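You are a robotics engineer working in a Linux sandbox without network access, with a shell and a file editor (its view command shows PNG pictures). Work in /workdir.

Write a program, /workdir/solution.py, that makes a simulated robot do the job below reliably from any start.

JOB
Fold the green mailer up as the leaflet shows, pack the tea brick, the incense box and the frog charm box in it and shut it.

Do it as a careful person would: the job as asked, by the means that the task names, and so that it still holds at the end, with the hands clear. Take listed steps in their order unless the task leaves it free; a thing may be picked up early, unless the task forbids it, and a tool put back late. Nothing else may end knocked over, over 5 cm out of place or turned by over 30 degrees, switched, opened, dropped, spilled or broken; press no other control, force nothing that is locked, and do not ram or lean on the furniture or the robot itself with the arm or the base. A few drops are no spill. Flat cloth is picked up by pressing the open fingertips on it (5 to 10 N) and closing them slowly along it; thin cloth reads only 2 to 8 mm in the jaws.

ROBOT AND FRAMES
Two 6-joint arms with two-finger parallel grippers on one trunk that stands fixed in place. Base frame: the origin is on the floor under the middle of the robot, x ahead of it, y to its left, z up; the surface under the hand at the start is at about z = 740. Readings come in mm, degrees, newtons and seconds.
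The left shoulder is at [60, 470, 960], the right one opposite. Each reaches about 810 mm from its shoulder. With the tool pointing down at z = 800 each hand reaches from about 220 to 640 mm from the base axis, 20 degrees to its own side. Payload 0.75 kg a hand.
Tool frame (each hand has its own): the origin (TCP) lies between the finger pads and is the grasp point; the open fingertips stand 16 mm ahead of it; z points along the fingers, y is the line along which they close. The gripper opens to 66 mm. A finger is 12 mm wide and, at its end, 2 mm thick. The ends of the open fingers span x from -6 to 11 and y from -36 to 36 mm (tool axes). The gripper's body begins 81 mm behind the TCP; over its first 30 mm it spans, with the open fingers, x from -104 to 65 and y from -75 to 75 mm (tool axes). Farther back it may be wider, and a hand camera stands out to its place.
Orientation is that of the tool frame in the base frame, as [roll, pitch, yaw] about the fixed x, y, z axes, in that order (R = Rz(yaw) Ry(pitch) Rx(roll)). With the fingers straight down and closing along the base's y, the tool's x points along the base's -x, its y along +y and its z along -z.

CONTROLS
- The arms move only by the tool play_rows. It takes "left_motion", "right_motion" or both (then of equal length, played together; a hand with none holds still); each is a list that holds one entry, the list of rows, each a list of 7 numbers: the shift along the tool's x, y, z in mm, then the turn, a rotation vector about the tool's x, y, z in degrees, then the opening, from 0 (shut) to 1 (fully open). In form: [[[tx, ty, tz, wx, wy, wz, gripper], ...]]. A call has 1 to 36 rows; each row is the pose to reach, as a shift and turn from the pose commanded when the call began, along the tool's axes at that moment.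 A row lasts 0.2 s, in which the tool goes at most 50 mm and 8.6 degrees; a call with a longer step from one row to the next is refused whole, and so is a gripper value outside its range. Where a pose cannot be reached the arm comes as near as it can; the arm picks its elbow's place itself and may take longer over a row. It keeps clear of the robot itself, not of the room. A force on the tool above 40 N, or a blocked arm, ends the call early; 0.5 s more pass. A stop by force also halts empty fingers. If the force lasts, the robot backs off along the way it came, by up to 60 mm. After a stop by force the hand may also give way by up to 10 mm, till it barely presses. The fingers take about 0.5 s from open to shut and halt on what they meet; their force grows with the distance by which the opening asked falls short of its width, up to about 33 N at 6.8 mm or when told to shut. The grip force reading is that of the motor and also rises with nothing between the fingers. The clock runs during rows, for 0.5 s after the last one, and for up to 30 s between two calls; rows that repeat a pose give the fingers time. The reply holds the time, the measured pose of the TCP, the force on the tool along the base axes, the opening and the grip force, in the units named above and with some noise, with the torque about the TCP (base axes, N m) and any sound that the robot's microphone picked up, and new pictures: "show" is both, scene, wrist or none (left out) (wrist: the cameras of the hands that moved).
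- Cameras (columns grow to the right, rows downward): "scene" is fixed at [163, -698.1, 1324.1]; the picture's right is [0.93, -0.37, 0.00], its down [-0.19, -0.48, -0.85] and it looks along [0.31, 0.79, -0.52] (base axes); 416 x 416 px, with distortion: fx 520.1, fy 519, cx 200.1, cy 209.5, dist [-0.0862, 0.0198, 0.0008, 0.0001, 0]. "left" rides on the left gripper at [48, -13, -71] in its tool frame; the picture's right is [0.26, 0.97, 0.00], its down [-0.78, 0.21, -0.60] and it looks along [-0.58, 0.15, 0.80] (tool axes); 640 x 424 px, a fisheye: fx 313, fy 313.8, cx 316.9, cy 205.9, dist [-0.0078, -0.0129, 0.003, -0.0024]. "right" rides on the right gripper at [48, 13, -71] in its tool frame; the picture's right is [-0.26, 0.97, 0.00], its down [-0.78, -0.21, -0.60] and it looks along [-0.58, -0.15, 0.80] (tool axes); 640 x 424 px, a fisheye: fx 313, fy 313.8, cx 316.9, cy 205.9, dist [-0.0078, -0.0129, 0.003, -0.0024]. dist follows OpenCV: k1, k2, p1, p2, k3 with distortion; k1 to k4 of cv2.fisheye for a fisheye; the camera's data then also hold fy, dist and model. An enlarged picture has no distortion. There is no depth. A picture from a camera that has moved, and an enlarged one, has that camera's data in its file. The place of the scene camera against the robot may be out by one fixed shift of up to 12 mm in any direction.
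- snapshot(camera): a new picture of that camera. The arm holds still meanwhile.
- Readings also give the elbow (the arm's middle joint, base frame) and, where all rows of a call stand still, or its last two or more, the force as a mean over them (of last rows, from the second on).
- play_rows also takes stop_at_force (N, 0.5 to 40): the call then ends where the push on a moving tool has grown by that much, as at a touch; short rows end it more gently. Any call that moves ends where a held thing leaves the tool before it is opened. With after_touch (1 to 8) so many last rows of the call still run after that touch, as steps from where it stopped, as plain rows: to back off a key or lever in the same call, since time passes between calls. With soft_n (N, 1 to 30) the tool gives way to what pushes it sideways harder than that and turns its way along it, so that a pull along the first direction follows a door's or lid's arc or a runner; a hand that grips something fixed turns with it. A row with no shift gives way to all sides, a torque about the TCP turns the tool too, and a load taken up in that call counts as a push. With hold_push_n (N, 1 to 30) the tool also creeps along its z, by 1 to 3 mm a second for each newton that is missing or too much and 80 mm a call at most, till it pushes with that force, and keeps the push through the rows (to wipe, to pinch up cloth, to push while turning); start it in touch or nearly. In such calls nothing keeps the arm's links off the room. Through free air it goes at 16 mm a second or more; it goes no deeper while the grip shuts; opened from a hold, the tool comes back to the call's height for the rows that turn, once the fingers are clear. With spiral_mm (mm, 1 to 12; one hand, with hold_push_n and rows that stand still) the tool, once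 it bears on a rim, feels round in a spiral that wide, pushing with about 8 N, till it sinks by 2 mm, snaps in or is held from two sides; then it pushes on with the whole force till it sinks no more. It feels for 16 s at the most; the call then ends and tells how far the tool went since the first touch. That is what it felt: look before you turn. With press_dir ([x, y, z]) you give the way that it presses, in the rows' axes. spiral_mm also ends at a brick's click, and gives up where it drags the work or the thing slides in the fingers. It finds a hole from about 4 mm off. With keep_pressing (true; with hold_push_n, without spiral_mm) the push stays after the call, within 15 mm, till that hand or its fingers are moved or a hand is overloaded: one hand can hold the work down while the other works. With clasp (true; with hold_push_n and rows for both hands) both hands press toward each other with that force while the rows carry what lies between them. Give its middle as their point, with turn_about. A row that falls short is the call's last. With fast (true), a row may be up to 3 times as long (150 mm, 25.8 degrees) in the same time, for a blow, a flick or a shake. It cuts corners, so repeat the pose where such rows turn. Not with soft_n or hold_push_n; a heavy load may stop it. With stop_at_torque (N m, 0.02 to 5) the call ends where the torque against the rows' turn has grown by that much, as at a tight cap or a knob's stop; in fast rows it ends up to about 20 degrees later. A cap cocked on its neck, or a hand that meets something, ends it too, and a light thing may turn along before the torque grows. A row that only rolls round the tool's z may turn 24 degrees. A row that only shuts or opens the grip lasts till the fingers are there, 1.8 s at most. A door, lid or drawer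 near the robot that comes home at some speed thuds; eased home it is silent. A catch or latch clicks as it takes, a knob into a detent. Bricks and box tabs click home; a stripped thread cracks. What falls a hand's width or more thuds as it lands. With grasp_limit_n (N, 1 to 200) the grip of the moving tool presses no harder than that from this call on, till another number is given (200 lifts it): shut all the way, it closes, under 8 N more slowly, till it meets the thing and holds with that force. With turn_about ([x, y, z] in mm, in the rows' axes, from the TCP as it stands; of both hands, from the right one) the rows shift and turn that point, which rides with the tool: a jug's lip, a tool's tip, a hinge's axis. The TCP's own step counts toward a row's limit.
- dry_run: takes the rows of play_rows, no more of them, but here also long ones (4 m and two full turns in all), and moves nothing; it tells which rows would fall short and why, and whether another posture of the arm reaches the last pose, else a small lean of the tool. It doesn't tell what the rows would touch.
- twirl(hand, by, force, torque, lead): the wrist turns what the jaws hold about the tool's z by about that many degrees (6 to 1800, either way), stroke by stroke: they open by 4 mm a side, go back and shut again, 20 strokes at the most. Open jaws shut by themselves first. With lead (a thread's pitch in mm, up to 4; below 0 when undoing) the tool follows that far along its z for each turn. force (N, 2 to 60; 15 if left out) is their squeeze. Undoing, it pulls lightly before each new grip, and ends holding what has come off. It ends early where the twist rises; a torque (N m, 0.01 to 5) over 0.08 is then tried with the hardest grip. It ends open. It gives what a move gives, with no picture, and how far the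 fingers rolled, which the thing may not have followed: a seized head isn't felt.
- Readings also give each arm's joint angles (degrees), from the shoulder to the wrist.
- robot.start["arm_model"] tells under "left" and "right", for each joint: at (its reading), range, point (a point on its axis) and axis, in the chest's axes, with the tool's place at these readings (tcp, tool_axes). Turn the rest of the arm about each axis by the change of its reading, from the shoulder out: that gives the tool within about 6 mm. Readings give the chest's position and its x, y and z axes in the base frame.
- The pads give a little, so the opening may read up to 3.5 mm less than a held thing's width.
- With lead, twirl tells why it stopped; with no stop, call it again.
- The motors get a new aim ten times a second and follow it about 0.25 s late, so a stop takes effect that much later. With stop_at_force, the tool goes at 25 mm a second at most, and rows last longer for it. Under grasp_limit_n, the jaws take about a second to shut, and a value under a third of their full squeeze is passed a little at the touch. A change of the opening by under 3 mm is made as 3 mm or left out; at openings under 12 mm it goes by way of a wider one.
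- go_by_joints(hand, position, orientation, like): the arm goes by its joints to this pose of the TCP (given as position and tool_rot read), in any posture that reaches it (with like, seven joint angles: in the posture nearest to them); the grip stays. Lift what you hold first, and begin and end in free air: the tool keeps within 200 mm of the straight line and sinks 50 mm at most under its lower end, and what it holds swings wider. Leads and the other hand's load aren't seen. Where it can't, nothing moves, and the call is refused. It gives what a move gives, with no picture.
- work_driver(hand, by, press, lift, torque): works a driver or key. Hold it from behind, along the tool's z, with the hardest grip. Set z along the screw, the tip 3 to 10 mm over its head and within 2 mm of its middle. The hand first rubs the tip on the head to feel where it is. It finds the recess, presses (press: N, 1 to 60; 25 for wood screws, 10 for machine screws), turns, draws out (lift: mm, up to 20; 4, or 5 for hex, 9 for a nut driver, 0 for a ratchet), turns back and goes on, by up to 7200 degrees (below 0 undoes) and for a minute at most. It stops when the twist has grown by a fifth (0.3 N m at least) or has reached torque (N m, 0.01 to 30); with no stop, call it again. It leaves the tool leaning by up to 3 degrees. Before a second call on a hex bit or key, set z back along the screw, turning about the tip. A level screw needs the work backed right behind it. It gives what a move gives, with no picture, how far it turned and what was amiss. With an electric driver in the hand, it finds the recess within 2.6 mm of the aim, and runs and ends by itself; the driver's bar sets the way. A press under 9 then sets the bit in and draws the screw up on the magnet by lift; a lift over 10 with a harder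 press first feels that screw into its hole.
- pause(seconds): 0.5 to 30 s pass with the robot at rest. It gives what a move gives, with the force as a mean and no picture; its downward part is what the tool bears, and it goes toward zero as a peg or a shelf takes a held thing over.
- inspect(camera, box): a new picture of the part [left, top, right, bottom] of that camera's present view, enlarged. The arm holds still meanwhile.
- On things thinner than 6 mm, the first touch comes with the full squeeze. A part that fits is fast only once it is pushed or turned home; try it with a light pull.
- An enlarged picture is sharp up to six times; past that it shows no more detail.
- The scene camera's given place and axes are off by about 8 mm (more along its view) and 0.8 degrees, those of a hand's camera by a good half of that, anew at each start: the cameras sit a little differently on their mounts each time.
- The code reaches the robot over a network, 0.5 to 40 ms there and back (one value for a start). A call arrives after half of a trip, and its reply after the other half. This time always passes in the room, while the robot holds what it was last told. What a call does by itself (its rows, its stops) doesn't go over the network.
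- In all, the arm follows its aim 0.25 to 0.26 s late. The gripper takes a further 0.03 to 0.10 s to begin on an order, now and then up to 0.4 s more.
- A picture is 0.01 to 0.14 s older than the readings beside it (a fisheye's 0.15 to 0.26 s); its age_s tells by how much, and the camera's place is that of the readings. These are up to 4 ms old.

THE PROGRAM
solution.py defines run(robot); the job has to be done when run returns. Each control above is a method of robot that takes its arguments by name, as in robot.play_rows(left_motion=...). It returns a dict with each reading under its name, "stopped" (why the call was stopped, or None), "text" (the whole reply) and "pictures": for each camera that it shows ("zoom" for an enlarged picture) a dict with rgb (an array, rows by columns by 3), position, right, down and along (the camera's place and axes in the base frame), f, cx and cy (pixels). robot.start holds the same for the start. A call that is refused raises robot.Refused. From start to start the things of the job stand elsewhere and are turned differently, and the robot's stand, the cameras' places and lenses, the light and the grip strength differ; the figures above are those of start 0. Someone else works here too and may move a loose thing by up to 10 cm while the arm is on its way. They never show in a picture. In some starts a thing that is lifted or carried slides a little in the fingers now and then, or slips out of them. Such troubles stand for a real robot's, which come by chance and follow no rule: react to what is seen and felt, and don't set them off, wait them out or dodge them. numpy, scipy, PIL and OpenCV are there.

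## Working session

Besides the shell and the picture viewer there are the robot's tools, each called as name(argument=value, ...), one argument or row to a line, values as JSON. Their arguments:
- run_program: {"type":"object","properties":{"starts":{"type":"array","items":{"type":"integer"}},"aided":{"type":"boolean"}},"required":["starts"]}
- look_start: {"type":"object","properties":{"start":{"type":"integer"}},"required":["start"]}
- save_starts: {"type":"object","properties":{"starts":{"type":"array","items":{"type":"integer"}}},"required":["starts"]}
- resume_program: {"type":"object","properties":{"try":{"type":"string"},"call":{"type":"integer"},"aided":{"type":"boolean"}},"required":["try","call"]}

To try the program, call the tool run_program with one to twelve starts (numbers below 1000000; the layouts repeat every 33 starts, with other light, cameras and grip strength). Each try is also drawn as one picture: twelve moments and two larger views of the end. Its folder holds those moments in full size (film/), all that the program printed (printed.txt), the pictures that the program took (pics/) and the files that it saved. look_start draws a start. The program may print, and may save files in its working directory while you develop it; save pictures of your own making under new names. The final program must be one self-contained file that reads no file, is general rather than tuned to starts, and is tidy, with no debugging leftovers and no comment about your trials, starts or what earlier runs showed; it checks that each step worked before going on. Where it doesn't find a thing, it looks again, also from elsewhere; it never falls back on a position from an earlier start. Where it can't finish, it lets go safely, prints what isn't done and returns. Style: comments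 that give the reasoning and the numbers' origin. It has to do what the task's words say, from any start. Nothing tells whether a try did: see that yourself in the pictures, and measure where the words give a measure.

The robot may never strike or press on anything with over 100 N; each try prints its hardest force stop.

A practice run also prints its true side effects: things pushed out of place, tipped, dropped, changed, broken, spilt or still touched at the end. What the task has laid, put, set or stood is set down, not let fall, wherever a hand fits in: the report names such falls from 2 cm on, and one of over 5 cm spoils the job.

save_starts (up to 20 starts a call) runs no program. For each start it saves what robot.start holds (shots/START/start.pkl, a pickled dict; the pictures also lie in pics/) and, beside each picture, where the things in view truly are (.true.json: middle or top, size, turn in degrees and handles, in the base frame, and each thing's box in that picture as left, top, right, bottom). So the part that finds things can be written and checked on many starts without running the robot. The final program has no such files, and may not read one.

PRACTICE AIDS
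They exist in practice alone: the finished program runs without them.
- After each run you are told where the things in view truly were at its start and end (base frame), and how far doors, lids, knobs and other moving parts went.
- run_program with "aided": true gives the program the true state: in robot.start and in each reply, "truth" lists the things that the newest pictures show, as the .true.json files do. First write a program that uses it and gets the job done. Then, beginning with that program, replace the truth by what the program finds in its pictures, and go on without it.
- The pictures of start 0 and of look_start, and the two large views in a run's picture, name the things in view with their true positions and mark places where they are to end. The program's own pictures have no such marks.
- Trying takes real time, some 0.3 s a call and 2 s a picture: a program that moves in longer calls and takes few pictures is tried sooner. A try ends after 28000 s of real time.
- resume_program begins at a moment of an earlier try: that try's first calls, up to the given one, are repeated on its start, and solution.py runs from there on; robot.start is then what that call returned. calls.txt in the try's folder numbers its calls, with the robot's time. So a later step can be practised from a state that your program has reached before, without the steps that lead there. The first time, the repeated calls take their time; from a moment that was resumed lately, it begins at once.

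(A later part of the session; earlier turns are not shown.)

```bash
cd /workdir/src; cat g_fold.py
```

```text
    # -- Helpers for all steps. Panels are named as for the left side: 1 is the own side, -1 the other.

    def key(self, name):
        return name if isinstance(name, str) else (name[0], name[1] * self.side)

    def fold(self, name):
        return self.mailer.folds[self.key(name)]

    def expect(self, changes):
        self.mailer = self.mailer.changed({self.key(name): value for name, value in changes.items()})

    def placed(self, name, changes=()):
        return folded({**{panel: self.fold(panel) for panel in PANELS}, **dict(changes)})[name]

    def spot(self, name, point, changes=()):
        """Where a point of the flat blank's panel is, with the given creases changed."""
        axes, shift = self.placed(name, changes)
        return axes @ point + shift

    def riding(self, name, pose, changes=()):
        """A pose given against the flat blank's panel, carried along with it."""
        axes, shift = self.placed(name, changes)
        return Pose(axes @ pose.at + shift, axes @ pose.axes, pose.grip, axes @ pose.push)

    def standing(self):
        """Points on whatever stands up from the table."""
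        cloud = np.vstack([self.mailer.cloud(), *self.things.values()])
        return cloud[cloud[:, 2] > TABLE + 8]

    def lift_off(self, arm, step=None):
        """Takes the force off, then the hand away: back along its fingers, unless told otherwise."""
        pose = self.aim(arm).moved(push=NONE)
        step = -50 * pose.axes[:, 2] if step is None else step
        self.go(arm, pose)
        self.go(arm, pose.moved(step / 5), pose.moved(step), speed=10)

    def let_go(self, arm):
        held = self.aim(arm).moved(push=NONE)
        self.go(arm, held, held, *[held.moved(grip=.45)] * 3)
        self.lift_off(arm)

    def pin(self, points, stroke, shapes=(), force=24, stay=False):
        """The other hand pins the blank to the table, at one of the points where it is clear of the own hand's
        stroke and of the shapes that the card will take."""
        card = np.vstack([self.standing(), *(self.shaped(shape).cloud() for shape in shapes)])
        spot = self.mailer.origin + self.frame @ vec(*points[0], CARD)[:3]
        card, hand = card[(card[:, 2] > TABLE + 8) & (np.linalg.norm(card - spot, axis=1) > 14)], self.sweep(self.own, stroke)
        held = self.aim(self.other)
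        if held.push.any() and any(norm(held.at[:2] - point[:2]) < 12 for point in points):
            if hand_distance(*self.to_base(held), 0, card) > 6 and hand_distance(*self.to_base(held), 0, hand) > 22:
                return
        for arm in self.arms.values():
            if arm.push.any():
                self.lift_off(arm)
        if not stay:
            self.stand_back(self.own)
        for pose in self.free_poses(self.other, points, hand, card)[:40]:
            down = [pose.moved(-height * pose.axes[:, 2]) for height in (50, 12, 0)]
            if self.is_free(self.other, down[:2], 4):
                self.report('pin', pose.at, pose.axes[:, 2])
                self.approach(self.other, down)
                self.go(self.other, down[1], speed=10)
                self.go(self.other, down[2], speed=2)
                self.press(self.other, force)
                return
        raise Trouble('no place to hold the blank')

    def press(self, arm, force):
        """Leans on what lies under the hand."""
        arm.goal = arm.q.copy()
        self.play({arm: [(arm.goal, arm.grip, -k * force * UP) for k in (.5, 1)]})
        if abs(arm.force[2] - force) > 4:
            self.play({arm: [(arm.goal, arm.grip, arm.push + np.clip(arm.force[2] - force, -8, 8) * UP)]})
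        self.report('press', (self.frame.T @ arm.force).round())

    def is_free(self, arm, stroke, need=6):
        """Whether the arm can make the stroke at ease, and without touching anything that stands."""
        ease, rows = self.rehearse(arm, stroke)
        cloud = self.obstacles(arm)
        cloud = cloud[cloud[:, 2] > TABLE + 8]
        return ease > 15 and all(hand_distance(*arm.pose(q), grip, cloud) > need for q, grip, _ in rows)

    def stand_back(self, arm):
        self.swing(arm, vec(25, -5, 105, 0, 65, 0), arm.grip)

    def hands_off(self):
        for arm in self.arms.values():
            if arm.push.any():
                self.lift_off(arm)
        for arm in self.arms.values():
            self.stand_back(arm)

    def slide(self, x, y, yaw):
        """Both hands press on the blank and slide it to a new place."""
        self.hands_off()
        self.face(1)
        step, spin = self.frame.T @ (vec(x, y, TABLE) - self.mailer.origin), wrap(yaw - self.mailer.yaw)
        shares = np.r_[0, steps(0, 1, 1 / max(norm(step) / 8, abs(spin) / 2.5, 1))]
        flat, strokes = self.fold('back') < 5, []
        places = [(0, 115), (40, 115), (85, 115), (170, 115)] if flat else [(0, 175), (0, 150), (0, 50), (0, 10)]
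        for arm in (self.own, self.other):
            options, cloud = [], self.obstacles(arm)
            cloud = cloud[cloud[:, 2] > TABLE + 8]
            for (along, out), look, lean, ahead in itertools.product(places, range(0, 360, 30), (0, 12, 24), (0, -12)):
                axes = upright(look, ahead, lean * arm.sign)
                stroke = [Pose(rz(spin * k) @ vec(along, out * arm.sign, CARD + 1) + step * k,
                               rz(-self.mailer.yaw if flat else spin * k) @ axes) for k in shares]
                moments = [self.to_base(stroke[k]) for k in (0, len(stroke) // 2, -1)]
                room = min(28, *(max(map(arm.ease, arm.postures(*at)), default=0) for at in moments))
                if room > 15:
                    room = min(room, hand_distance(*moments[0], 0, cloud) + 12,
                               *(deck_distance(hand_points(*at, 0)) for at in moments))
                if room > 15:
                    options.append((room - along / 100 + out / 100 + flat * lean / 10, stroke))
            for _, stroke in sorted(options, key=lambda option: -option[0]):
                path = [stroke[0].moved(-60 * stroke[0].axes[:, 2]), *stroke]
                if self.rehearse(arm, path)[0] > 15 and self.is_free(arm, path[:2], 3):
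                    break
            else:
                raise Trouble('the blank lies out of reach')
            strokes.append(stroke)
            self.approach(arm, path)
        self.go_both(*([s[0].moved(-9 * s[0].axes[:, 2])] for s in strokes), speed=10)
        self.go_both(*([s[0].moved(-2 * UP), s[0].moved(push=-13 * UP)] for s in strokes), speed=2)
        # The table's friction would hold the soft arms back: it is fed forward.
        self.go_both(*([b.moved(push=arm.push + 5 * (b.at - a.at) / max(norm(b.at - a.at), 1)) for a, b in zip(s, s[1:])]
                       for s, arm in zip(strokes, self.arms.values())))
        self.go_both(*([s[-1].moved(push=-6 * UP), s[-1], s[-1], s[-1].moved(-60 * s[-1].axes[:, 2])] for s in strokes), speed=8)
        self.mailer = self.mailer.changed({'x': x, 'y': y, 'yaw': yaw})

    # -- Folding panels that lie flat

    def choose(self, arm, strokes, without=None, avoid=np.zeros((0, 3))):
        """Of the named strokes, the one that leaves the arm most room: at its joints, from deck and table, and
        from what stands of the mailer, save the panels in `without`."""
        cloud = np.zeros((0, 3)) if without is None else self.mailer.cloud([self.key(name) for name in without])
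        cloud = cloud[cloud[:, 2] > TABLE + 8]

        def room(stroke):
            ease, rows = self.rehearse(arm, stroke)
            for q, grip, _ in (rows or [])[::2]:
                points = hand_points(*arm.pose(q), grip)
                ease = min(ease, deck_distance(points) + 5, points[-len(BODY_POINTS):, 2].min() - TABLE + 10,
                           hand_distance(*arm.pose(q), grip, cloud) + 12,
                           hand_distance(*arm.pose(q), grip, avoid) - 8)
            return ease
        scores = {stance: min(room(stroke), 32) - abs(stance[1]) / 5 for stance, stroke in strokes.items()}
        self.report('choose', max(scores, key=scores.get), max(scores.values()))
        return max(scores, key=scores.get)

    def shaped(self, shape):
        return self.mailer.changed({self.key(name): fold for name, fold in shape.items()})

    def poke(self, arm, moments, avoid=(), grip=0):
        """Poses of the fingertips at the moments (point, shape of the mailer), in the one stance that leaves most
        room: from the card, but for the last 25 mm of the fingers, and from deck, table and the joints' stops."""
        others = np.vstack([np.zeros((0, 3)), *avoid, *self.things.values()])
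        clouds = []
        for point, shape in moments:
            cloud = self.shaped(shape).cloud()
            clouds.append(cloud[np.linalg.norm(cloud - self.mailer.origin - self.frame @ point, axis=1) > 25])
        best = (0, None)
        for lean, way, look in itertools.product((0, 15, 30, 42, 54, 66, 78), range(0, 360, 20), range(0, 360, 30)):
            axes = rz(way) @ upright(look, lean)
            if any(axes[:, 2] @ (b - a) < .15 * norm(b - a) for (a, _), (b, _) in zip(moments, moments[1:])):
                continue
            poses = [Pose(point, axes, grip) for point, _ in moments]
            poses.insert(0, poses[0].moved(-50 * axes[:, 2]))
            score = 30 - lean / 30
            for pose, cloud in zip(poses[::-1], clouds[::-1] + clouds[:1]):
                tcp, _ = at = self.to_base(pose)
                score = min(score, max(map(arm.ease, arm.postures(*at)), default=0) - lean / 30)
                if score > best[0]:
                    points = hand_points(*at, grip)
                    score = min(score, deck_distance(points), points[-len(BODY_POINTS):, 2].min() - TABLE + 5,
                                3 * hand_distance(*at, grip, cloud) - lean / 30, hand_distance(*at, grip, others) - 10)
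                if score <= best[0]:
                    break
            else:
                best = (score, poses, (lean, way, look))
        if not best[1]:
            raise Trouble(f'the {arm.name} hand has no room to work')
        self.report('poke', arm.name, best[0], best[2])
        return best[1]

    def rim(self, flap, angle, height=0.):
        """The flap's edge, on its outer face, with the creases bent by `angle` in all."""
        changes = {name: self.fold(name) + give * min(angle / 10, 1) for name, give in flap.gives.items()}
        changes.update(dict.fromkeys(flap.creases, angle / len(flap.creases)))
        return self.spot(flap.panel, vec(*flap.edge, height), changes)

    def scoop(self, flap, top, hold, preload):
        """Lifts a flap that lies flat. One finger is set on the table beside its cut edge, and the jaws press it
        against that edge with a limited force, so that friction carries the edge up."""
        arm, way = self.own, flap.way

        def rise(angle):
            return self.rim(flap, angle, CARD / 2) - self.rim(flap, 0, CARD / 2)

        beside = vec(*flap.edge, 0) + 7 * way
        path = [60 * UP, NONE, rise(top / 2), rise(top), rise(top) + 40 * UP]
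        strokes = {stance: [finger_at(beside + step, flap.tool(stance, 10), -way) for step in path]
                   for stance in itertools.product((90, -90), (0, 12, -12, 24, -24))}
        stroke = strokes[self.choose(arm, strokes)]
        self.pin(hold, stroke, force=26)
        self.locate()
        self.approach(arm, stroke)
        self.go(arm, stroke[1].moved(12 * UP), speed=10)
        self.go(arm, stroke[1].moved(-UP), speed=2)
        self.press(arm, 8)
        # The leaning jaw climbs as it closes, and would slip off the top of the edge: it is kept pressed down.
        holder, start = self.aim(self.other), self.aim(arm).moved(grip=0)
        self.go(arm, *[start.moved(push=-10 * UP - 3 * way * k) for k in (0, 0, 0, .5, 1, 1, 1)], grasp_limit_n=3)
        start = start.moved(-(66 - arm.gap) / 2 * sin(10) * UP)
        # The table holds the blank with only a quarter of the holder's force, so the holder pushes back.
        self.go(self.other, holder.moved(push=holder.push + .6 * preload * way))
        self.go(arm, *[start.moved(push=-10 * UP - preload * way * k) for k in (.5, .75, 1, 1)], grasp_limit_n=.6 * preload)
        self.peek('loaded')
        lever = norm(rise(60))
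        angles = np.cumsum(np.minimum(np.arange(60) / 2, 4)) * 57.3 / lever  # a gentle start, then 4 mm a row
        self.go(arm, *(start.moved(rise(a), push=min(a / 4, 2.5) * flap.along(a + 90) - preload * flap.along(a))
                       for a in [*angles[angles < top], top]))
        self.peek('up')
        self.go_both([self.aim(arm).moved(push=NONE, grip=1)] * 3, [holder])
        self.go(arm, stroke[-1], speed=10, grasp_limit_n=200)
        self.bent(flap, top)

    def bent(self, flap, top):
        self.expect(dict.fromkeys(flap.creases, set_after(top / len(flap.creases))))
        self.report_view('rest')

    def behind(self, flap, look, angle, lean, depth, grip):
        """A finger behind the flap, its tip `depth` past the edge. Till the flap leans away from the finger, its
        edge bears on the finger's face: the pad, or with the jaws shut the flank, which tapers by 25 degrees."""
        face = 90 - lean + (0 if grip else 25)
        tip = self.rim(flap, angle) - depth * flap.along(max(face, angle))
        tip[2] = max(tip[2], 6)
        return finger_at(tip, flap.tool(look, lean), -flap.way, grip)

    def cam(self, flap, stance, angles, leans, depth, grip):
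        """Poses that take a raised flap through the angles by its edge. `leans` pairs angles with the hand's lean."""
        poses = [self.behind(flap, stance, a, np.interp(a, *leans), depth, grip) for a in angles]
        start = poses[0].moved(10 * flap.way)
        return [start.moved(50 * UP), start, *poses]

    def arc(self, flap, stance, keys, grip=0):
        """Poses of a fingertip on a flap's outer face, through keys of distance from the crease, angle and lean."""
        crease = PANELS[flap.creases[0]][2]
        hinge = vec(*flap.edge, CARD / 2) * (1 - np.abs(flap.way)) + crease * flap.way
        keys = np.array(keys, float)
        keys = [keys[0]] + [a + k * (b - a) for a, b in zip(keys, keys[1:]) for k in steps(0, 1, 5 / max(abs(b - a)[1], 5))]
        return [finger_at(hinge + radius * flap.along(angle) + 2.5 * flap.along(angle - 90), flap.tool(stance, lean),
                          -flap.way, grip) for radius, angle, lean in keys]

    def push_over(self, flap, hold, looks, stroke_for, force=0):
        """Bends a flap over with the stroke, in the stance that suits it best, pressing it down before the way back."""
        strokes = {stance: stroke_for(stance) for stance in itertools.product(looks, (0, 12, -12, 24, -24))}
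        stance = self.choose(self.own, {stance: sum(parts, []) for stance, parts in strokes.items()})
        there, back = strokes[stance]
        shapes = [dict.fromkeys(flap.creases, a) for a in steps(0, 165 if force else 90, 15)]
        self.pin(hold, there + back, shapes)
        self.locate()
        self.approach(self.own, there + back)
        self.go(self.own, *there, speed=12)
        self.peek('there')
        if force:
            for f in force:
                self.go(self.own, *[there[-1].moved(push=-k * f * UP) for k in (.8, 1, 1)])
                self.peek(f)
        self.go(self.own, *back, speed=12)
        self.expect(dict.fromkeys(flap.creases, 83))
        self.report_view('rest')

    def lift_by(self, flap, crease, top, holds, last_lean):
        """Pinches a raised flap and pulls the panels that it hangs on up by it, about `crease`."""
        arm, first = self.own, sum(map(self.fold, flap.creases)) - 10
        bent = {name: 80 / len(flap.creases) for name in flap.creases}
        parent, _, distance, _ = PANELS[flap.creases[0]]
        joint = vec(*flap.edge, CARD / 2) * (1 - np.abs(flap.way)) + distance * flap.way
        grasp = self.spot(flap.panel, vec(*flap.edge, CARD / 2) - 24 * flap.way, bent) - self.spot(parent, joint)
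        shapes = [{crease: a, **{name: max(80 - a, 0) / len(flap.creases) for name in flap.creases}}
                  for a in [0, *steps(0, top, 5)]]

        def strokes(stance):
            grab = self.cam(flap, stance, [first, *steps(first, 80, 4)], [(30, 80), (22, 10)], 24, .7)
            pull = []
            for shape in shapes:
                lean = np.interp(shape[crease], (0, top / 2, top), (10, 5, last_lean))
                spin = turn(np.cross(UP, flap.way) * (lean - 10))
                pull.append(Pose(self.spot(parent, joint, shape) + spin @ grasp, flap.tool(stance, lean)))
            return grab, pull
        options = {stance: strokes(stance) for stance in itertools.product((90, -90), (0, 12, -12, 24, -24))}
        grab, pull = options[self.choose(arm, {stance: a + b for stance, (a, b) in options.items()})]
        self.pin(holds[0], grab)
        self.approach(arm, grab + pull)
        self.go(arm, *grab[1:], speed=10)
        self.peek('cam')
        self.go(arm, *[finger_at(pull[0].at + 1.5 * flap.way, pull[0].axes, -flap.way, g) for g in (.6, .5, .4, .3, .2, .1, 0, 0)])
        self.expect(bent)
        self.peek('pinched')
        self.pin(holds[1], pull, shapes[::3], stay=True)
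        self.go(arm, *pull, speed=12)
        self.peek('pulled')
        self.report_view('pulled')
        rest = pull[int(len(pull) * .6)]
        self.go(arm, *pull[:int(len(pull) * .6):-1], rest, rest.moved(grip=.8), rest.moved(grip=.8))
        self.go(arm, rest.moved(60 * UP, grip=.8))
        self.expect({**dict.fromkeys(flap.creases, 15), crease: set_after(top)})
        self.report_view('rest')

    def fold_ear(self, wall, top):
        """Sweeps an ear in with the shut hand, which lies well over to pass under the lid's wing. The push ends low
        on the ear, where it has little leverage to bend the wall back."""
        arm, ear, way = self.own, (wall + ' ear', 1), PANELS[wall][1][0]
        self.locate()
        first = min(self.fold(ear) - 25, -35)

        def stroke_for(look, leans, headings):
            poses = []
            for angle in [first, *steps(first, top, 6)]:
                shape = {ear: angle, wall: np.interp(angle, (-10, 50, 100, 150), (self.fold(wall), 85, 78, 68))}
                point = vec(way * (WALL + np.interp(angle, (80, 140), (27, 15))), EAR + 33, -2)
                axes = upright(look, 0, np.interp(angle, (60, top), leans))
                poses.append(Pose(self.spot(ear, point, shape), rz(way * np.interp(angle, (0, 70, top), headings)) @ axes))
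            leave = poses[:-int((top - 65) / 6):-1]
            return [poses[0].moved(-60 * poses[0].axes[:, 2]), *poses], leave + [leave[-1].moved(vec(0, 40, 40))]
        ends = [((55, 55), (-25, 0, 22))] if wall == 'back' else [((45, 35), (-8, 5, 25)), ((40, 25), (0, 15, 35))]
        options = {(look, 0, *end): stroke_for(look, *end) for look in range(0, 360, 30) for end in ends}
        look = self.choose(arm, {look: a + b for look, (a, b) in options.items()}, ['front', 'back', ear])
        push, leave = options[look]
        self.pin(BASE_POINTS + [(0, -125)], push + leave)
        self.approach(arm, push + leave)
        self.go(arm, *push[:len(push) // 2], speed=10)
        self.peek('half')
        self.go(arm, *push[len(push) // 2:], speed=10)
        self.peek('in')
        self.report_view('in')
        self.go(arm, *leave)
        self.expect({ear: set_after(top)})
        self.report_view('rest')

    def hold_front(self, avoid, depth=17, force=10):
        """The other hand pinches the front wall, stands it upright and bears down on it, which holds the whole box."""
        arm, first = self.other, self.fold('front')

        def stroke(look, aside, y):
            def at(angle, grip=0.):
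                pose = Pose((-117.8 + depth, y, CARD / 2), ry(-90) @ upright(look, 0, aside), grip)
                return self.riding('front', pose, {'front': angle})
            enter = at(first, .45)
            return [enter.moved(-45 * enter.axes[:, 2]), enter, at(first), at(first)], [at(a) for a in steps(first - 1, 91, 3)]
        options = {(look, 0, aside, y): stroke(look, aside, y)
                   for look in (90, -90) for aside, y in ((-25, -52), (-33, -48), (-40, -42), (-46, -35))}
        enter, pull = options[self.choose(arm, {k: a + b for k, (a, b) in options.items()}, ['front'], avoid)]
        self.approach(arm, enter + pull)
        self.go(arm, *enter, speed=10)
        self.go(arm, *pull, *[pull[-1].moved(push=-force * UP)] * 2, speed=4)
        self.expect({'front': 91})
        self.peek('front held')

    def raise_strokes(self):
        """Poses of the shut hand that push the side wall up by its inner wall, and iron its top flat with the
        fingers' flank. Without that the whole bend may go into the second crease, and the tab would stay too high."""
        keys = [('side', 1), ('top', 1), ('inner', 1)]
        # The finger first rises with the cut edge, which would jam on it, then stays low till the inner wall stands:
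        # only there has it the leverage to break the side wall's fresh crease.
        path = [(238, 60, 42), (238, 7, 42), (215, 7, 42), (196, 25, 42)]
        for side in np.linspace(0, 90, 19):
            point = self.spot(keys[2], vec(0, INNER + 22, -1.5), zip(keys, (side, 10, 75 - side / 6)))
            path.append((*point[1:], np.interp(side, (10, 70), (42, 62))))

        def stroke(look, heading, x):
            return [Pose((x, y, z), rz(heading) @ upright(look, 0, lean)) for y, z, lean in path + [(60, 76, 62)]]
        options = {(look, 0, heading, x): stroke(look, heading, x)
                   for look in (180, 90, -90) for heading in (0, -12, -24) for x in (-10, -25)}
        return options[self.choose(self.own, options, ['front', ('front ear', 1), ('back ear', 1), *keys])]

    def roll_strokes(self):
        """Poses in which the inner finger pushes the side up, close to its top, and then takes the inner wall down
        into the box, while the outer finger comes in behind the side wall."""
        def pose(side, curl):
            reach, lean = np.interp(curl, (100, 115, 140, 180), (18, 36, 40, 44)), np.interp(side + curl, (110, 185, 200, 230), (10, 20, 20, 0))
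            point = self.spot(('inner', 1), vec(0, INNER + reach, -1.5), zip(SIDE_CREASES, (side, curl / 2, curl / 2)))
            outside = SIDE + np.interp(curl, (100, 115), (50, 3))
            grip = min((outside - point[1]) / cos(lean) / 66, 1) if curl > 100 else 1
            return finger_at(point, turn(-12 * Y) @ upright(180, 0, lean), Y, grip)
        poses = [pose(side, min(side + 50, 100)) for side in np.linspace(25, 90, 14)]
        poses += [pose(90, curl) for curl in (*steps(100, 115, 2.5), *steps(115, 176, 5))]
        return [poses[0].moved(vec(0, 15, 50)), *poses]

    def make_side(self):
        arm, keys = self.own, [('side', 1), ('top', 1), ('inner', 1)]
        self.hands_off()
        self.locate()
        rise, low = self.raise_strokes(), self.mailer
        self.expect(dict(zip(keys, (47, 45, 30))))
        roll = self.roll_strokes()
        avoid = np.vstack([self.sweep(arm, rise), self.sweep(arm, roll + [roll[-1].moved(90 * UP, grip=.5)])])
        self.mailer = low
        self.hold_front(avoid)
        self.locate()
        self.approach(arm, rise)
        self.go(arm, *rise[:5], speed=10)
        self.peek('up')
        self.go(arm, *rise[5:12], speed=10)
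        self.peek('half')
        self.go(arm, *rise[12:-1], speed=10)
        self.peek('stop')
        self.go(arm, rise[-1], speed=4)
        self.peek('flat')
        for push in ((0, -5, -8), (0, -8, -16), (0, -6, -24)):
            self.go(arm, *[rise[-1].moved(vec(0, -2, -3), push=push)] * 2)
            self.peek(push)
        self.go(arm, rise[-1], rise[-2], *rise[-4:-12:-2], rise[-12].moved(vec(0, 25, 40)))
        self.expect(dict(zip(keys, (47, 45, 30))))
        self.report_view('raised')
        self.mark(f'raised{self.side}')
        self.locate()
        roll = self.roll_strokes()
        self.approach(arm, roll)
        self.go(arm, *roll[:15], speed=10)
        self.peek('stood')
        self.go(arm, *roll[15:21], speed=10)
        self.peek('caught')
        self.go(arm, *roll[21:], speed=10)
        self.peek('over')
        clamp = roll[-1].moved(grip=0)
        self.go(arm, *[clamp] * 4, grasp_limit_n=15)
        self.peek('squeezed')
        self.go(arm, *(clamp.moved(push=-force * UP) for force in (10, 18, 24, 28, 28)))
        self.peek('down')
        self.go(arm, clamp, clamp)
        self.go(arm, *(clamp.moved(grip=grip) for grip in (.2, .3, .4, .5, .5)), grasp_limit_n=200)
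        self.peek('open')
        self.lift_off(arm, 90 * UP)
        self.expect({('side', 1): 90, ('top', 1): 75, ('inner', 1): 105})
        self.peek('lifted')
        self.mark(f'lifted{self.side}')
        self.locate()
        top = Pose((0, 83, 70), turn(-12 * Y) @ upright(180, 0, 8))
        self.approach(arm, [top.moved(40 * UP), top])
        self.go(arm, top.moved(10 * UP))
        self.go(arm, top, speed=2)
        for force in (12, 21):
            self.go(arm, *[top.moved(push=-force * UP)] * 2)
            self.peek(force)
        self.lift_off(arm)
        self.expect({('top', 1): 88, ('inner', 1): 92})
        self.let_go(self.other)
        self.report_view('side')

    def raise_back(self):
        flap = Flap(['back'], 'back', (LID, -35))
        first = self.fold('back') - 5
        over = [(56, first, 62), (56, 75, 56), (56, 100, 35), (58, 135, 10), (59, 158, 0)]

        def stroke(stance):
            poses = self.arc(flap, stance, over)
            away = [poses[0].moved(vec(90, 0, 30)), poses[0].moved(vec(40, 0, 0))]
            return away + poses, poses[::-1] + away[::-1]
        self.push_over(flap, [(0, -145), (0, -152)], (0, 20, -20, 45, -45, 90, -90), stroke, (16, 23, 29))

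    def raise_front(self):
        flap = Flap(['front'], 'front', (-117.8, -55))
        first = self.fold('front') - 10

        def stroke(stance):
            leans = [(60, 110, 135, 165), (12, 18, 28, 35)]
            lift = self.cam(flap, stance, [first, *steps(first, first + 12, 2), *steps(first + 12, 100, 4)], leans, 14, 1)
            over = [(54, 104, 18), (57, 135, 28), (58, 158, 35)]
            back = self.arc(flap, stance, over[::-1] + [(54, 70, 18)], .45)
            return lift + self.arc(flap, stance, over, .45), back + [back[-1].moved(60 * UP)]
        self.push_over(flap, [(0, -145), (10, -152)], (90, -90), stroke, (16, 23, 29))

    def stand_back_wall(self):
        first = self.fold('back') - 12

        def stroke(stance):
            axes = rz(-28) @ upright(stance[0], 0, 60 + stance[1] / 2)
            poses = [Pose(self.spot(('wing', 1), vec(WALL + 112, 116, -2), {'back': a}), axes) for a in [first, *steps(first, 96, 4)]]
            return [poses[0].moved(-50 * axes[:, 2]), *poses], [poses[-6], poses[-6].moved(-50 * axes[:, 2])]
        self.push_over(Flap(['back'], 'back', (LID, 0)), BASE_POINTS + [(0, -125)], range(0, 360, 30), stroke)
```

```bash
cd /workdir/src; cat a_math.py b_arm.py c_card.py
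```

```text
import itertools
import re

import cv2
import numpy as np
from scipy.optimize import least_squares
from scipy.spatial.transform import Rotation

# Units are mm, degrees and newtons throughout.
X, Y, UP = np.eye(3)
NONE = np.zeros(3)
TABLE = 740.0


class Trouble(Exception):
    """A step did not work; the text says what is amiss."""


def vec(*numbers):
    return np.array(numbers, float)


def sin(angle):
    return np.sin(np.radians(angle))


def cos(angle):
    return np.cos(np.radians(angle))


def atan2(y, x):
    return np.degrees(np.arctan2(y, x))


def wrap(angle):
    return (angle + 180) % 360 - 180


def norm(v):
    return float(np.linalg.norm(v))


def turn(vector):
    return Rotation.from_rotvec(np.radians(vector)).as_matrix()


def turn_of(matrix):
    return np.degrees(Rotation.from_matrix(matrix).as_rotvec())


def ry(angle):
    c, s = cos(angle), sin(angle)
    return np.array([[c, 0, s], [0, 1, 0], [-s, 0, c]])


def rz(angle):
    c, s = cos(angle), sin(angle)
    return np.array([[c, -s, 0], [s, c, 0], [0, 0, 1]])


def upright(yaw, lean_x=0, lean_y=0):
    """A tool that points down with its camera looking toward `yaw` (it closes across that way),
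    then leant so that the wrist goes toward +x and +y by the given angles."""
    return turn([-lean_y, lean_x, 0]) @ rz(yaw) @ ry(180)


def steps(first, last, most):
    """Values after `first` up to `last`, at most `most` apart."""
    return np.linspace(first, last, int(np.ceil(abs(last - first) / most - 1e-9)) + 1)[1:]


# ---------------------------------------------------------------------------------------------------------------
# Arms and hands

# The hand in its tool frame, measured in the cameras' pictures. A finger tapers: for each z, its least and
# greatest x and its thickness. The blocks are the finger rail, the motor, the two cameras and the wrist.
TIP = vec(3.5, 0, 16)
FINGER = np.array([(-72, -23, 24, 31), (-62, -23, 24, 31), (-50, -31, 32, 27), (-41, -27, 28, 26), (-29, -22, 21, 23),
                   (-14, -14.5, 16, 16.5), (4, -6, 11, 8), (10, -2.5, 8, 4.5), (16, .5, 6.5, 1.5)])
BLOCKS = np.array([[(-30, -79, -98), (30, 79, -72)], [(-42, -36, -135), (35, 36, -72)],
                   [(35, -24, -92), (63, 24, -70)], [(-118, -23, -130), (-75, 23, -97)],
                   [(-85, -20, -136), (-40, 20, -110)], [(-30, -30, -230), (30, 30, -135)]], float)
# The trunk's deck overhangs the near edge of the table: how far it juts out, and its lower and upper side.
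DECK = (175, 815, 855)


def block_points(low, high, spacing=12):
    axes = [np.linspace(a, b, int((b - a) / spacing) + 2) for a, b in zip(low, high)]
    points = np.stack(np.meshgrid(*axes, indexing='ij'), -1).reshape(-1, 3)
    return points[((points == low) | (points == high)).any(1)]


BODY_POINTS = np.vstack([block_points(*block) for block in BLOCKS])
FINGER_POINTS = np.array([(x, y, z) for z, a, b, t in FINGER for x in np.linspace(a, b, 4) for y in (0, t / 2, t)])


def hand_points(tcp, axes, grip):
    finger = FINGER_POINTS + 33 * grip * Y
    return np.vstack([finger, finger * [1, -1, 1], BODY_POINTS]) @ axes.T + tcp


def hand_distance(tcp, axes, grip, points):
    """How near the given points come to a hand; 0 where one is inside it, and 50 at most."""
    local = (points - tcp) @ axes
    local = local[(np.abs(local + (28, 0, 107)) < (140, 130, 173)).all(1)]
    if not len(local):
        return 50.0
    outside = np.maximum(np.abs(local - BLOCKS.mean(1)[:, None]) - np.diff(BLOCKS, axis=1) / 2, 0)
    body = np.sqrt(np.einsum('bpk,bpk->bp', outside, outside).min())
    x, y, z = local[:, 0], np.abs(local[:, 1]) - 33 * grip, local[:, 2]
    low, high, thick = (np.interp(z, FINGER[:, 0], FINGER[:, k]) for k in (1, 2, 3))
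    gaps = np.c_[.9 * np.maximum(low - x, x - high), np.maximum(-y, .9 * (y - thick)), np.maximum(z - 16, -72 - z)]
    return min(body, np.linalg.norm(np.maximum(gaps, 0), axis=1).min(), 50.0)


def deck_distance(points):
    front, low, high = DECK
    above = np.maximum(points[:, 2] - high, low - points[:, 2])
    return np.hypot(np.maximum(points[:, 0] - front, 0), np.maximum(above, 0)).min()


class Arm:
    """One arm: its kinematics, its calibration and what it was last told."""

    REAL = [0, 1, 3, 4, 5, 6]  # the third of the seven joints listed is fixed

    def __init__(self, start, name):
        model = start['arm_model'][name]
        points = np.array(model['point'])[self.REAL]
        self.name, self.sign = name, 1 if name == 'left' else -1
        self.limits = np.array(model['range'])[self.REAL]
        self.shoulder = points[1] + np.round(start['chest position'])
        upper = points[2] - points[1]
        self.upper, self.fore = norm(upper), norm(points[4] - points[2])
        self.reach = norm(model['tcp'] - points[4])
        self.kink = atan2(norm(upper[:2]), upper[2]) - model['at'][1]
        # What the readings are off by: six joint zeros, the arm's foot, the camera's place and its turn.
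        self.errors = np.zeros(15)
        self.read(start)
        self.goal, self.sent = self.q.copy(), self.q.copy()
        self.grip, self.push = self.gap / 66, NONE

    def chain(self, q):
        """TCP, tool axes, and a point and the axis of each joint."""
        waist = rz(-self.sign * q[0])
        forearm = waist @ ry(q[1] + q[2])
        rolled = forearm @ rz(-self.sign * q[3])
        tool = rolled @ ry(q[4]) @ rz(-self.sign * q[5])
        elbow = self.shoulder + self.upper * waist @ vec(sin(q[1] + self.kink), 0, cos(q[1] + self.kink))
        wrist = elbow + self.fore * forearm[:, 2]
        points = np.array([self.shoulder, self.shoulder, elbow, wrist, wrist, wrist])
        axes = np.array([-self.sign * UP, waist[:, 1], waist[:, 1], -self.sign * forearm[:, 2], rolled[:, 1],
                         -self.sign * tool[:, 2]])
        return wrist + self.reach * tool[:, 2], tool, points, axes

    def jacobian(self, q):
        tcp, _, points, axes = self.chain(q)
        return np.vstack([np.radians(np.cross(axes, tcp - points).T), axes.T])

    def read(self, reply):
        """Take the readings over. The pose is given more finely than the joints, so it refines them."""
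        if self.name + '_position' not in reply:
            return
        q = np.array(reply[self.name + '_joint angles'])[self.REAL]
        tcp, tool = self.chain(q)[:2]
        seen = Rotation.from_euler('xyz', reply[self.name + '_tool_rot'], degrees=True).as_matrix()
        miss = np.r_[reply[self.name + '_position'] - tcp, turn_of(seen @ tool.T)]
        weight = vec(10, 10, 10, 20, 20, 20)
        system = np.vstack([self.jacobian(q) * weight[:, None], 30 * np.eye(6)])
        self.q = q + np.linalg.lstsq(system, np.r_[miss * weight, np.zeros(6)], rcond=None)[0]
        self.gap = reply[self.name + '_finger_gap']
        self.force = np.array(reply[self.name + '_wrist_force'])

    def pose(self, q, errors=None):
        """Where the TCP and its axes truly are when the joints read q."""
        errors = self.errors if errors is None else errors
        tcp, tool = self.chain(q + errors[:6])[:2]
        return tcp + errors[6:9], tool

    def postures(self, tcp, tool):
        """The joint readings that give this true pose: none, or the wrist bent either way."""
        to_wrist = tcp - self.errors[6:9] - self.reach * tool[:, 2] - self.shoulder
        span, bearing = norm(to_wrist), atan2(to_wrist[1], to_wrist[0])
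        if span > self.upper + self.fore - 2 or span < 100:
            return []
        slope = atan2(norm(to_wrist[:2]), to_wrist[2])
        upper = slope - np.degrees(np.arccos((self.upper ** 2 + span ** 2 - self.fore ** 2) / (2 * self.upper * span)))
        fore = slope + np.degrees(np.arccos((self.fore ** 2 + span ** 2 - self.upper ** 2) / (2 * self.fore * span)))
        rest = (rz(bearing) @ ry(fore)).T @ tool
        roll, bend = atan2(rest[1, 2], rest[0, 2]), atan2(norm(rest[:2, 2]), rest[2, 2])
        spin = atan2(rest[2, 1], -rest[2, 0])
        found = [vec(-self.sign * bearing, upper - self.kink, fore - upper + self.kink, -self.sign * wrap(roll + half),
                     way * bend, -self.sign * wrap(spin + half)) - self.errors[:6] for half, way in ((0, 1), (180, -1))]
        return [q for q in found if self.margin(q) > 1]

    def margin(self, q):
        return min((q - self.limits[:, 0]).min(), (self.limits[:, 1] - q).min())

    def ease(self, q):
        """Degrees to spare before a joint's stop, or the stretched elbow or wrist, where control gets poor."""
        return min(self.margin(q) + 15, abs(q[4]), q[2] - self.kink)

    def command(self, q, heading):
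        """The joints to ask for so that the soft arm is at q and exerts self.push, its joints going the ways `heading`.

        Sag, friction band and stiffness (N m per degree) are fitted to the gap between commands and readings.
        """
        tcp, _, points, axes = self.chain(q)
        at_wrist, at_tcp = (-(np.cross(p - points, UP) * axes).sum(1) for p in (points[4], tcp))
        sag = vec(0, -1.22 * at_wrist[1] / 400, -.33 * at_wrist[2] / 250, -.0023 * at_tcp[3], -.001 * at_tcp[4], 0)
        band = vec(.18, 1.05 * at_wrist[1] / 400, .4 * at_wrist[2] / 250, .15, .25, .15)
        torque = np.cross(axes, tcp - points) @ self.push / 1000
        # Under load the friction is less sure, so a lead that would take from the push is left out.
        heading = np.where(heading * torque < -.3, 0, heading)
        return q + sag + band * heading + torque / vec(2.6, 3.8, 6.2, 1.1, 2.2, .5)

    def camera(self, picture, q, errors=None):
        """A picture of the hand's camera, with the camera put where it truly was."""
        errors = self.errors if errors is None else errors
        (read_at, read_axes), (at, axes) = self.chain(q)[:2], self.pose(q, errors)
        change = axes @ turn(errors[12:]) @ read_axes.T
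        place = at + axes @ (read_axes.T @ (picture['position'] - read_at) + errors[9:12])
        return dict(picture, position=place, **{k: change @ picture[k] for k in ('right', 'down', 'along')})


# ---------------------------------------------------------------------------------------------------------------
# The mailer
#
# Its frame has the origin on the table under the middle of the base, x toward the lid and y to the left. The
# die-cut was measured in enlarged pictures of the flat blank. The card is 3 mm thick and hinges about its middle.

CARD = 3.0
WALL, LID, TUCK, TUCK_END = 50.5, 117.6, 215.0, 277.7  # creases and end along x
EAR, WING, SIDE, TOP, INNER, INNER_END = 84.9, 77.1, 88.3, 155.2, 162.1, 228.1  # and along y
SIDE_CREASES = [('side', 1), ('top', 1), ('inner', 1)]
BASE_POINTS = [(0, -40), (0, -20), (0, -55)]


def both(half):
    return half + [(x, -y) for x, y in half[::-1]]


def mirrored(outline, x=1, y=1):
    return [(a * x, b * y) for a, b in outline][::x * y]


def die_cut():
    """For each panel: the one it hangs on, the way from that to it, its crease's distance that way, its outline."""
    ear = [(116, EAR), (114.6, 106.7), (99.8, 132.1), (58, 132.1), (54.1, 128.2), (53.8, EAR)]
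    wing = [(210.2, WING), (189.2, 135.8), (162, 135.8), (138.9, 115.7), (126.6, 99.5), (121.3, 85.1), (120.3, WING)]
    panels = {
        'base': (None, X, 0, both([(WALL, SIDE), (-WALL, SIDE)])),
        'front': ('base', -X, WALL, both([(-WALL, 86), (-117.8, 86), (-117.8, 10.8), (-110, 7.7), (-107, 2)])),
        'back': ('base', X, WALL, both([(LID, 86), (WALL, 86)])),
        'lid': ('back', X, LID, both([(TUCK, 78.1), (LID, 78.1)])),
        'tuck': ('lid', X, TUCK, both([(TUCK_END, 51.1), (274.6, 61.4), (266.3, 69.6), (255.8, 72.8), (TUCK, 72.8)]))}
    for s in (1, -1):
        panels['front ear', s] = ('front', s * Y, EAR, mirrored(ear, -1, s))
        panels['back ear', s] = ('back', s * Y, EAR, mirrored(ear, 1, s))
        panels['wing', s] = ('lid', s * Y, WING, mirrored(wing, 1, s))
        panels['side', s] = ('base', s * Y, SIDE, mirrored([(52, SIDE), (52, TOP), (-52, TOP), (-52, SIDE)], 1, s))
        panels['top', s] = (('side', s), s * Y, TOP, mirrored([(48, TOP), (48, INNER), (-48, INNER), (-48, TOP)], 1, s))
        panels['inner', s] = (('top', s), s * Y, INNER, mirrored(
            [(48, INNER), (45, INNER_END), (9, INNER_END), (8, 231.2), (-8, 231.2), (-9, INNER_END), (-45, INNER_END),
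             (-48, INNER)], 1, s))
    return {name: (parent, way, crease, np.c_[outline, np.full(len(outline), CARD / 2)])
            for name, (parent, way, crease, outline) in panels.items()}


def fill(outline, spacing=7):
    """Points over a flat panel and along its edges."""
    low, high = outline.min(0), outline.max(0)
    contour = outline[:, :2].astype(np.float32)
    inside = [(x, y, CARD / 2) for x in np.arange(low[0], high[0], spacing) for y in np.arange(low[1], high[1], spacing)
              if cv2.pointPolygonTest(contour, (x, y), False) > 0]
    edges = [np.linspace(a, b, int(norm(b - a) / spacing) + 2) for a, b in zip(outline, np.roll(outline, -1, 0))]
    return np.vstack([np.reshape(inside, (-1, 3))] + edges)


PANELS = die_cut()
PANEL_POINTS = {name: fill(panel[3]) for name, panel in PANELS.items()}


def folded(folds, axes=np.eye(3), shift=NONE):
    """For each panel the turn and shift that take it from the flat blank to its place."""
    placed = {None: (axes, shift)}
    for name, (parent, way, crease, _) in PANELS.items():
        axes, shift = placed[parent]
        hinge, fold = way * crease + UP * CARD / 2, turn(np.cross(way, UP) * folds.get(name, 0))
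        placed[name] = axes @ fold, shift + axes @ (hinge - fold @ hinge)
    return placed


def set_after(angle):
    """Where a crease comes to rest after being bent this far: it keeps a good half, beyond the first 10 degrees."""
    return .57 * max(angle - 10, 0)


class Flap:
    """Creases that are bent together, and the point of a panel's cut edge by which they are worked."""

    def __init__(self, creases, panel, edge, gives=()):
        self.creases, self.panel, self.edge, self.gives = creases, panel, edge, dict(gives)
        self.way = PANELS[panel][1]

    def along(self, angle):
        """The way from the crease to the edge, when the flap is bent by `angle`."""
        return self.way * cos(angle) + UP * sin(angle)

    def tool(self, stance, lean):
        """A hand that leans the flap's way. The stance tells how far it looks, and leans, to the left of that."""
        look, aside = stance
        return turn(np.cross(UP, self.way) * lean) @ rz(atan2(self.way[1], self.way[0])) @ upright(look, 0, aside)


class Mailer:
    """Where the mailer lies and how far each crease is folded."""

    def __init__(self, x, y, yaw, folds=()):
        self.x, self.y, self.yaw = x, y, yaw
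        self.folds = {**dict.fromkeys(PANELS, 0.0), **dict(folds)}

    @property
    def origin(self):
        return vec(self.x, self.y, TABLE)

    def changed(self, changes):
        """A copy with other values for 'x', 'y', 'yaw' or folds."""
        place = [changes.get(k, getattr(self, k)) for k in ('x', 'y', 'yaw')]
        return Mailer(*place, {name: changes.get(name, fold) for name, fold in self.folds.items()})

    def value(self, key):
        return self.folds[key] if key in self.folds else getattr(self, key)

    def placements(self):
        return folded(self.folds, rz(self.yaw), self.origin)

    def cloud(self, without=()):
        placed = self.placements()
        return np.vstack([points @ placed[name][0].T + placed[name][1] for name, points in PANEL_POINTS.items()
                          if name not in without])
```

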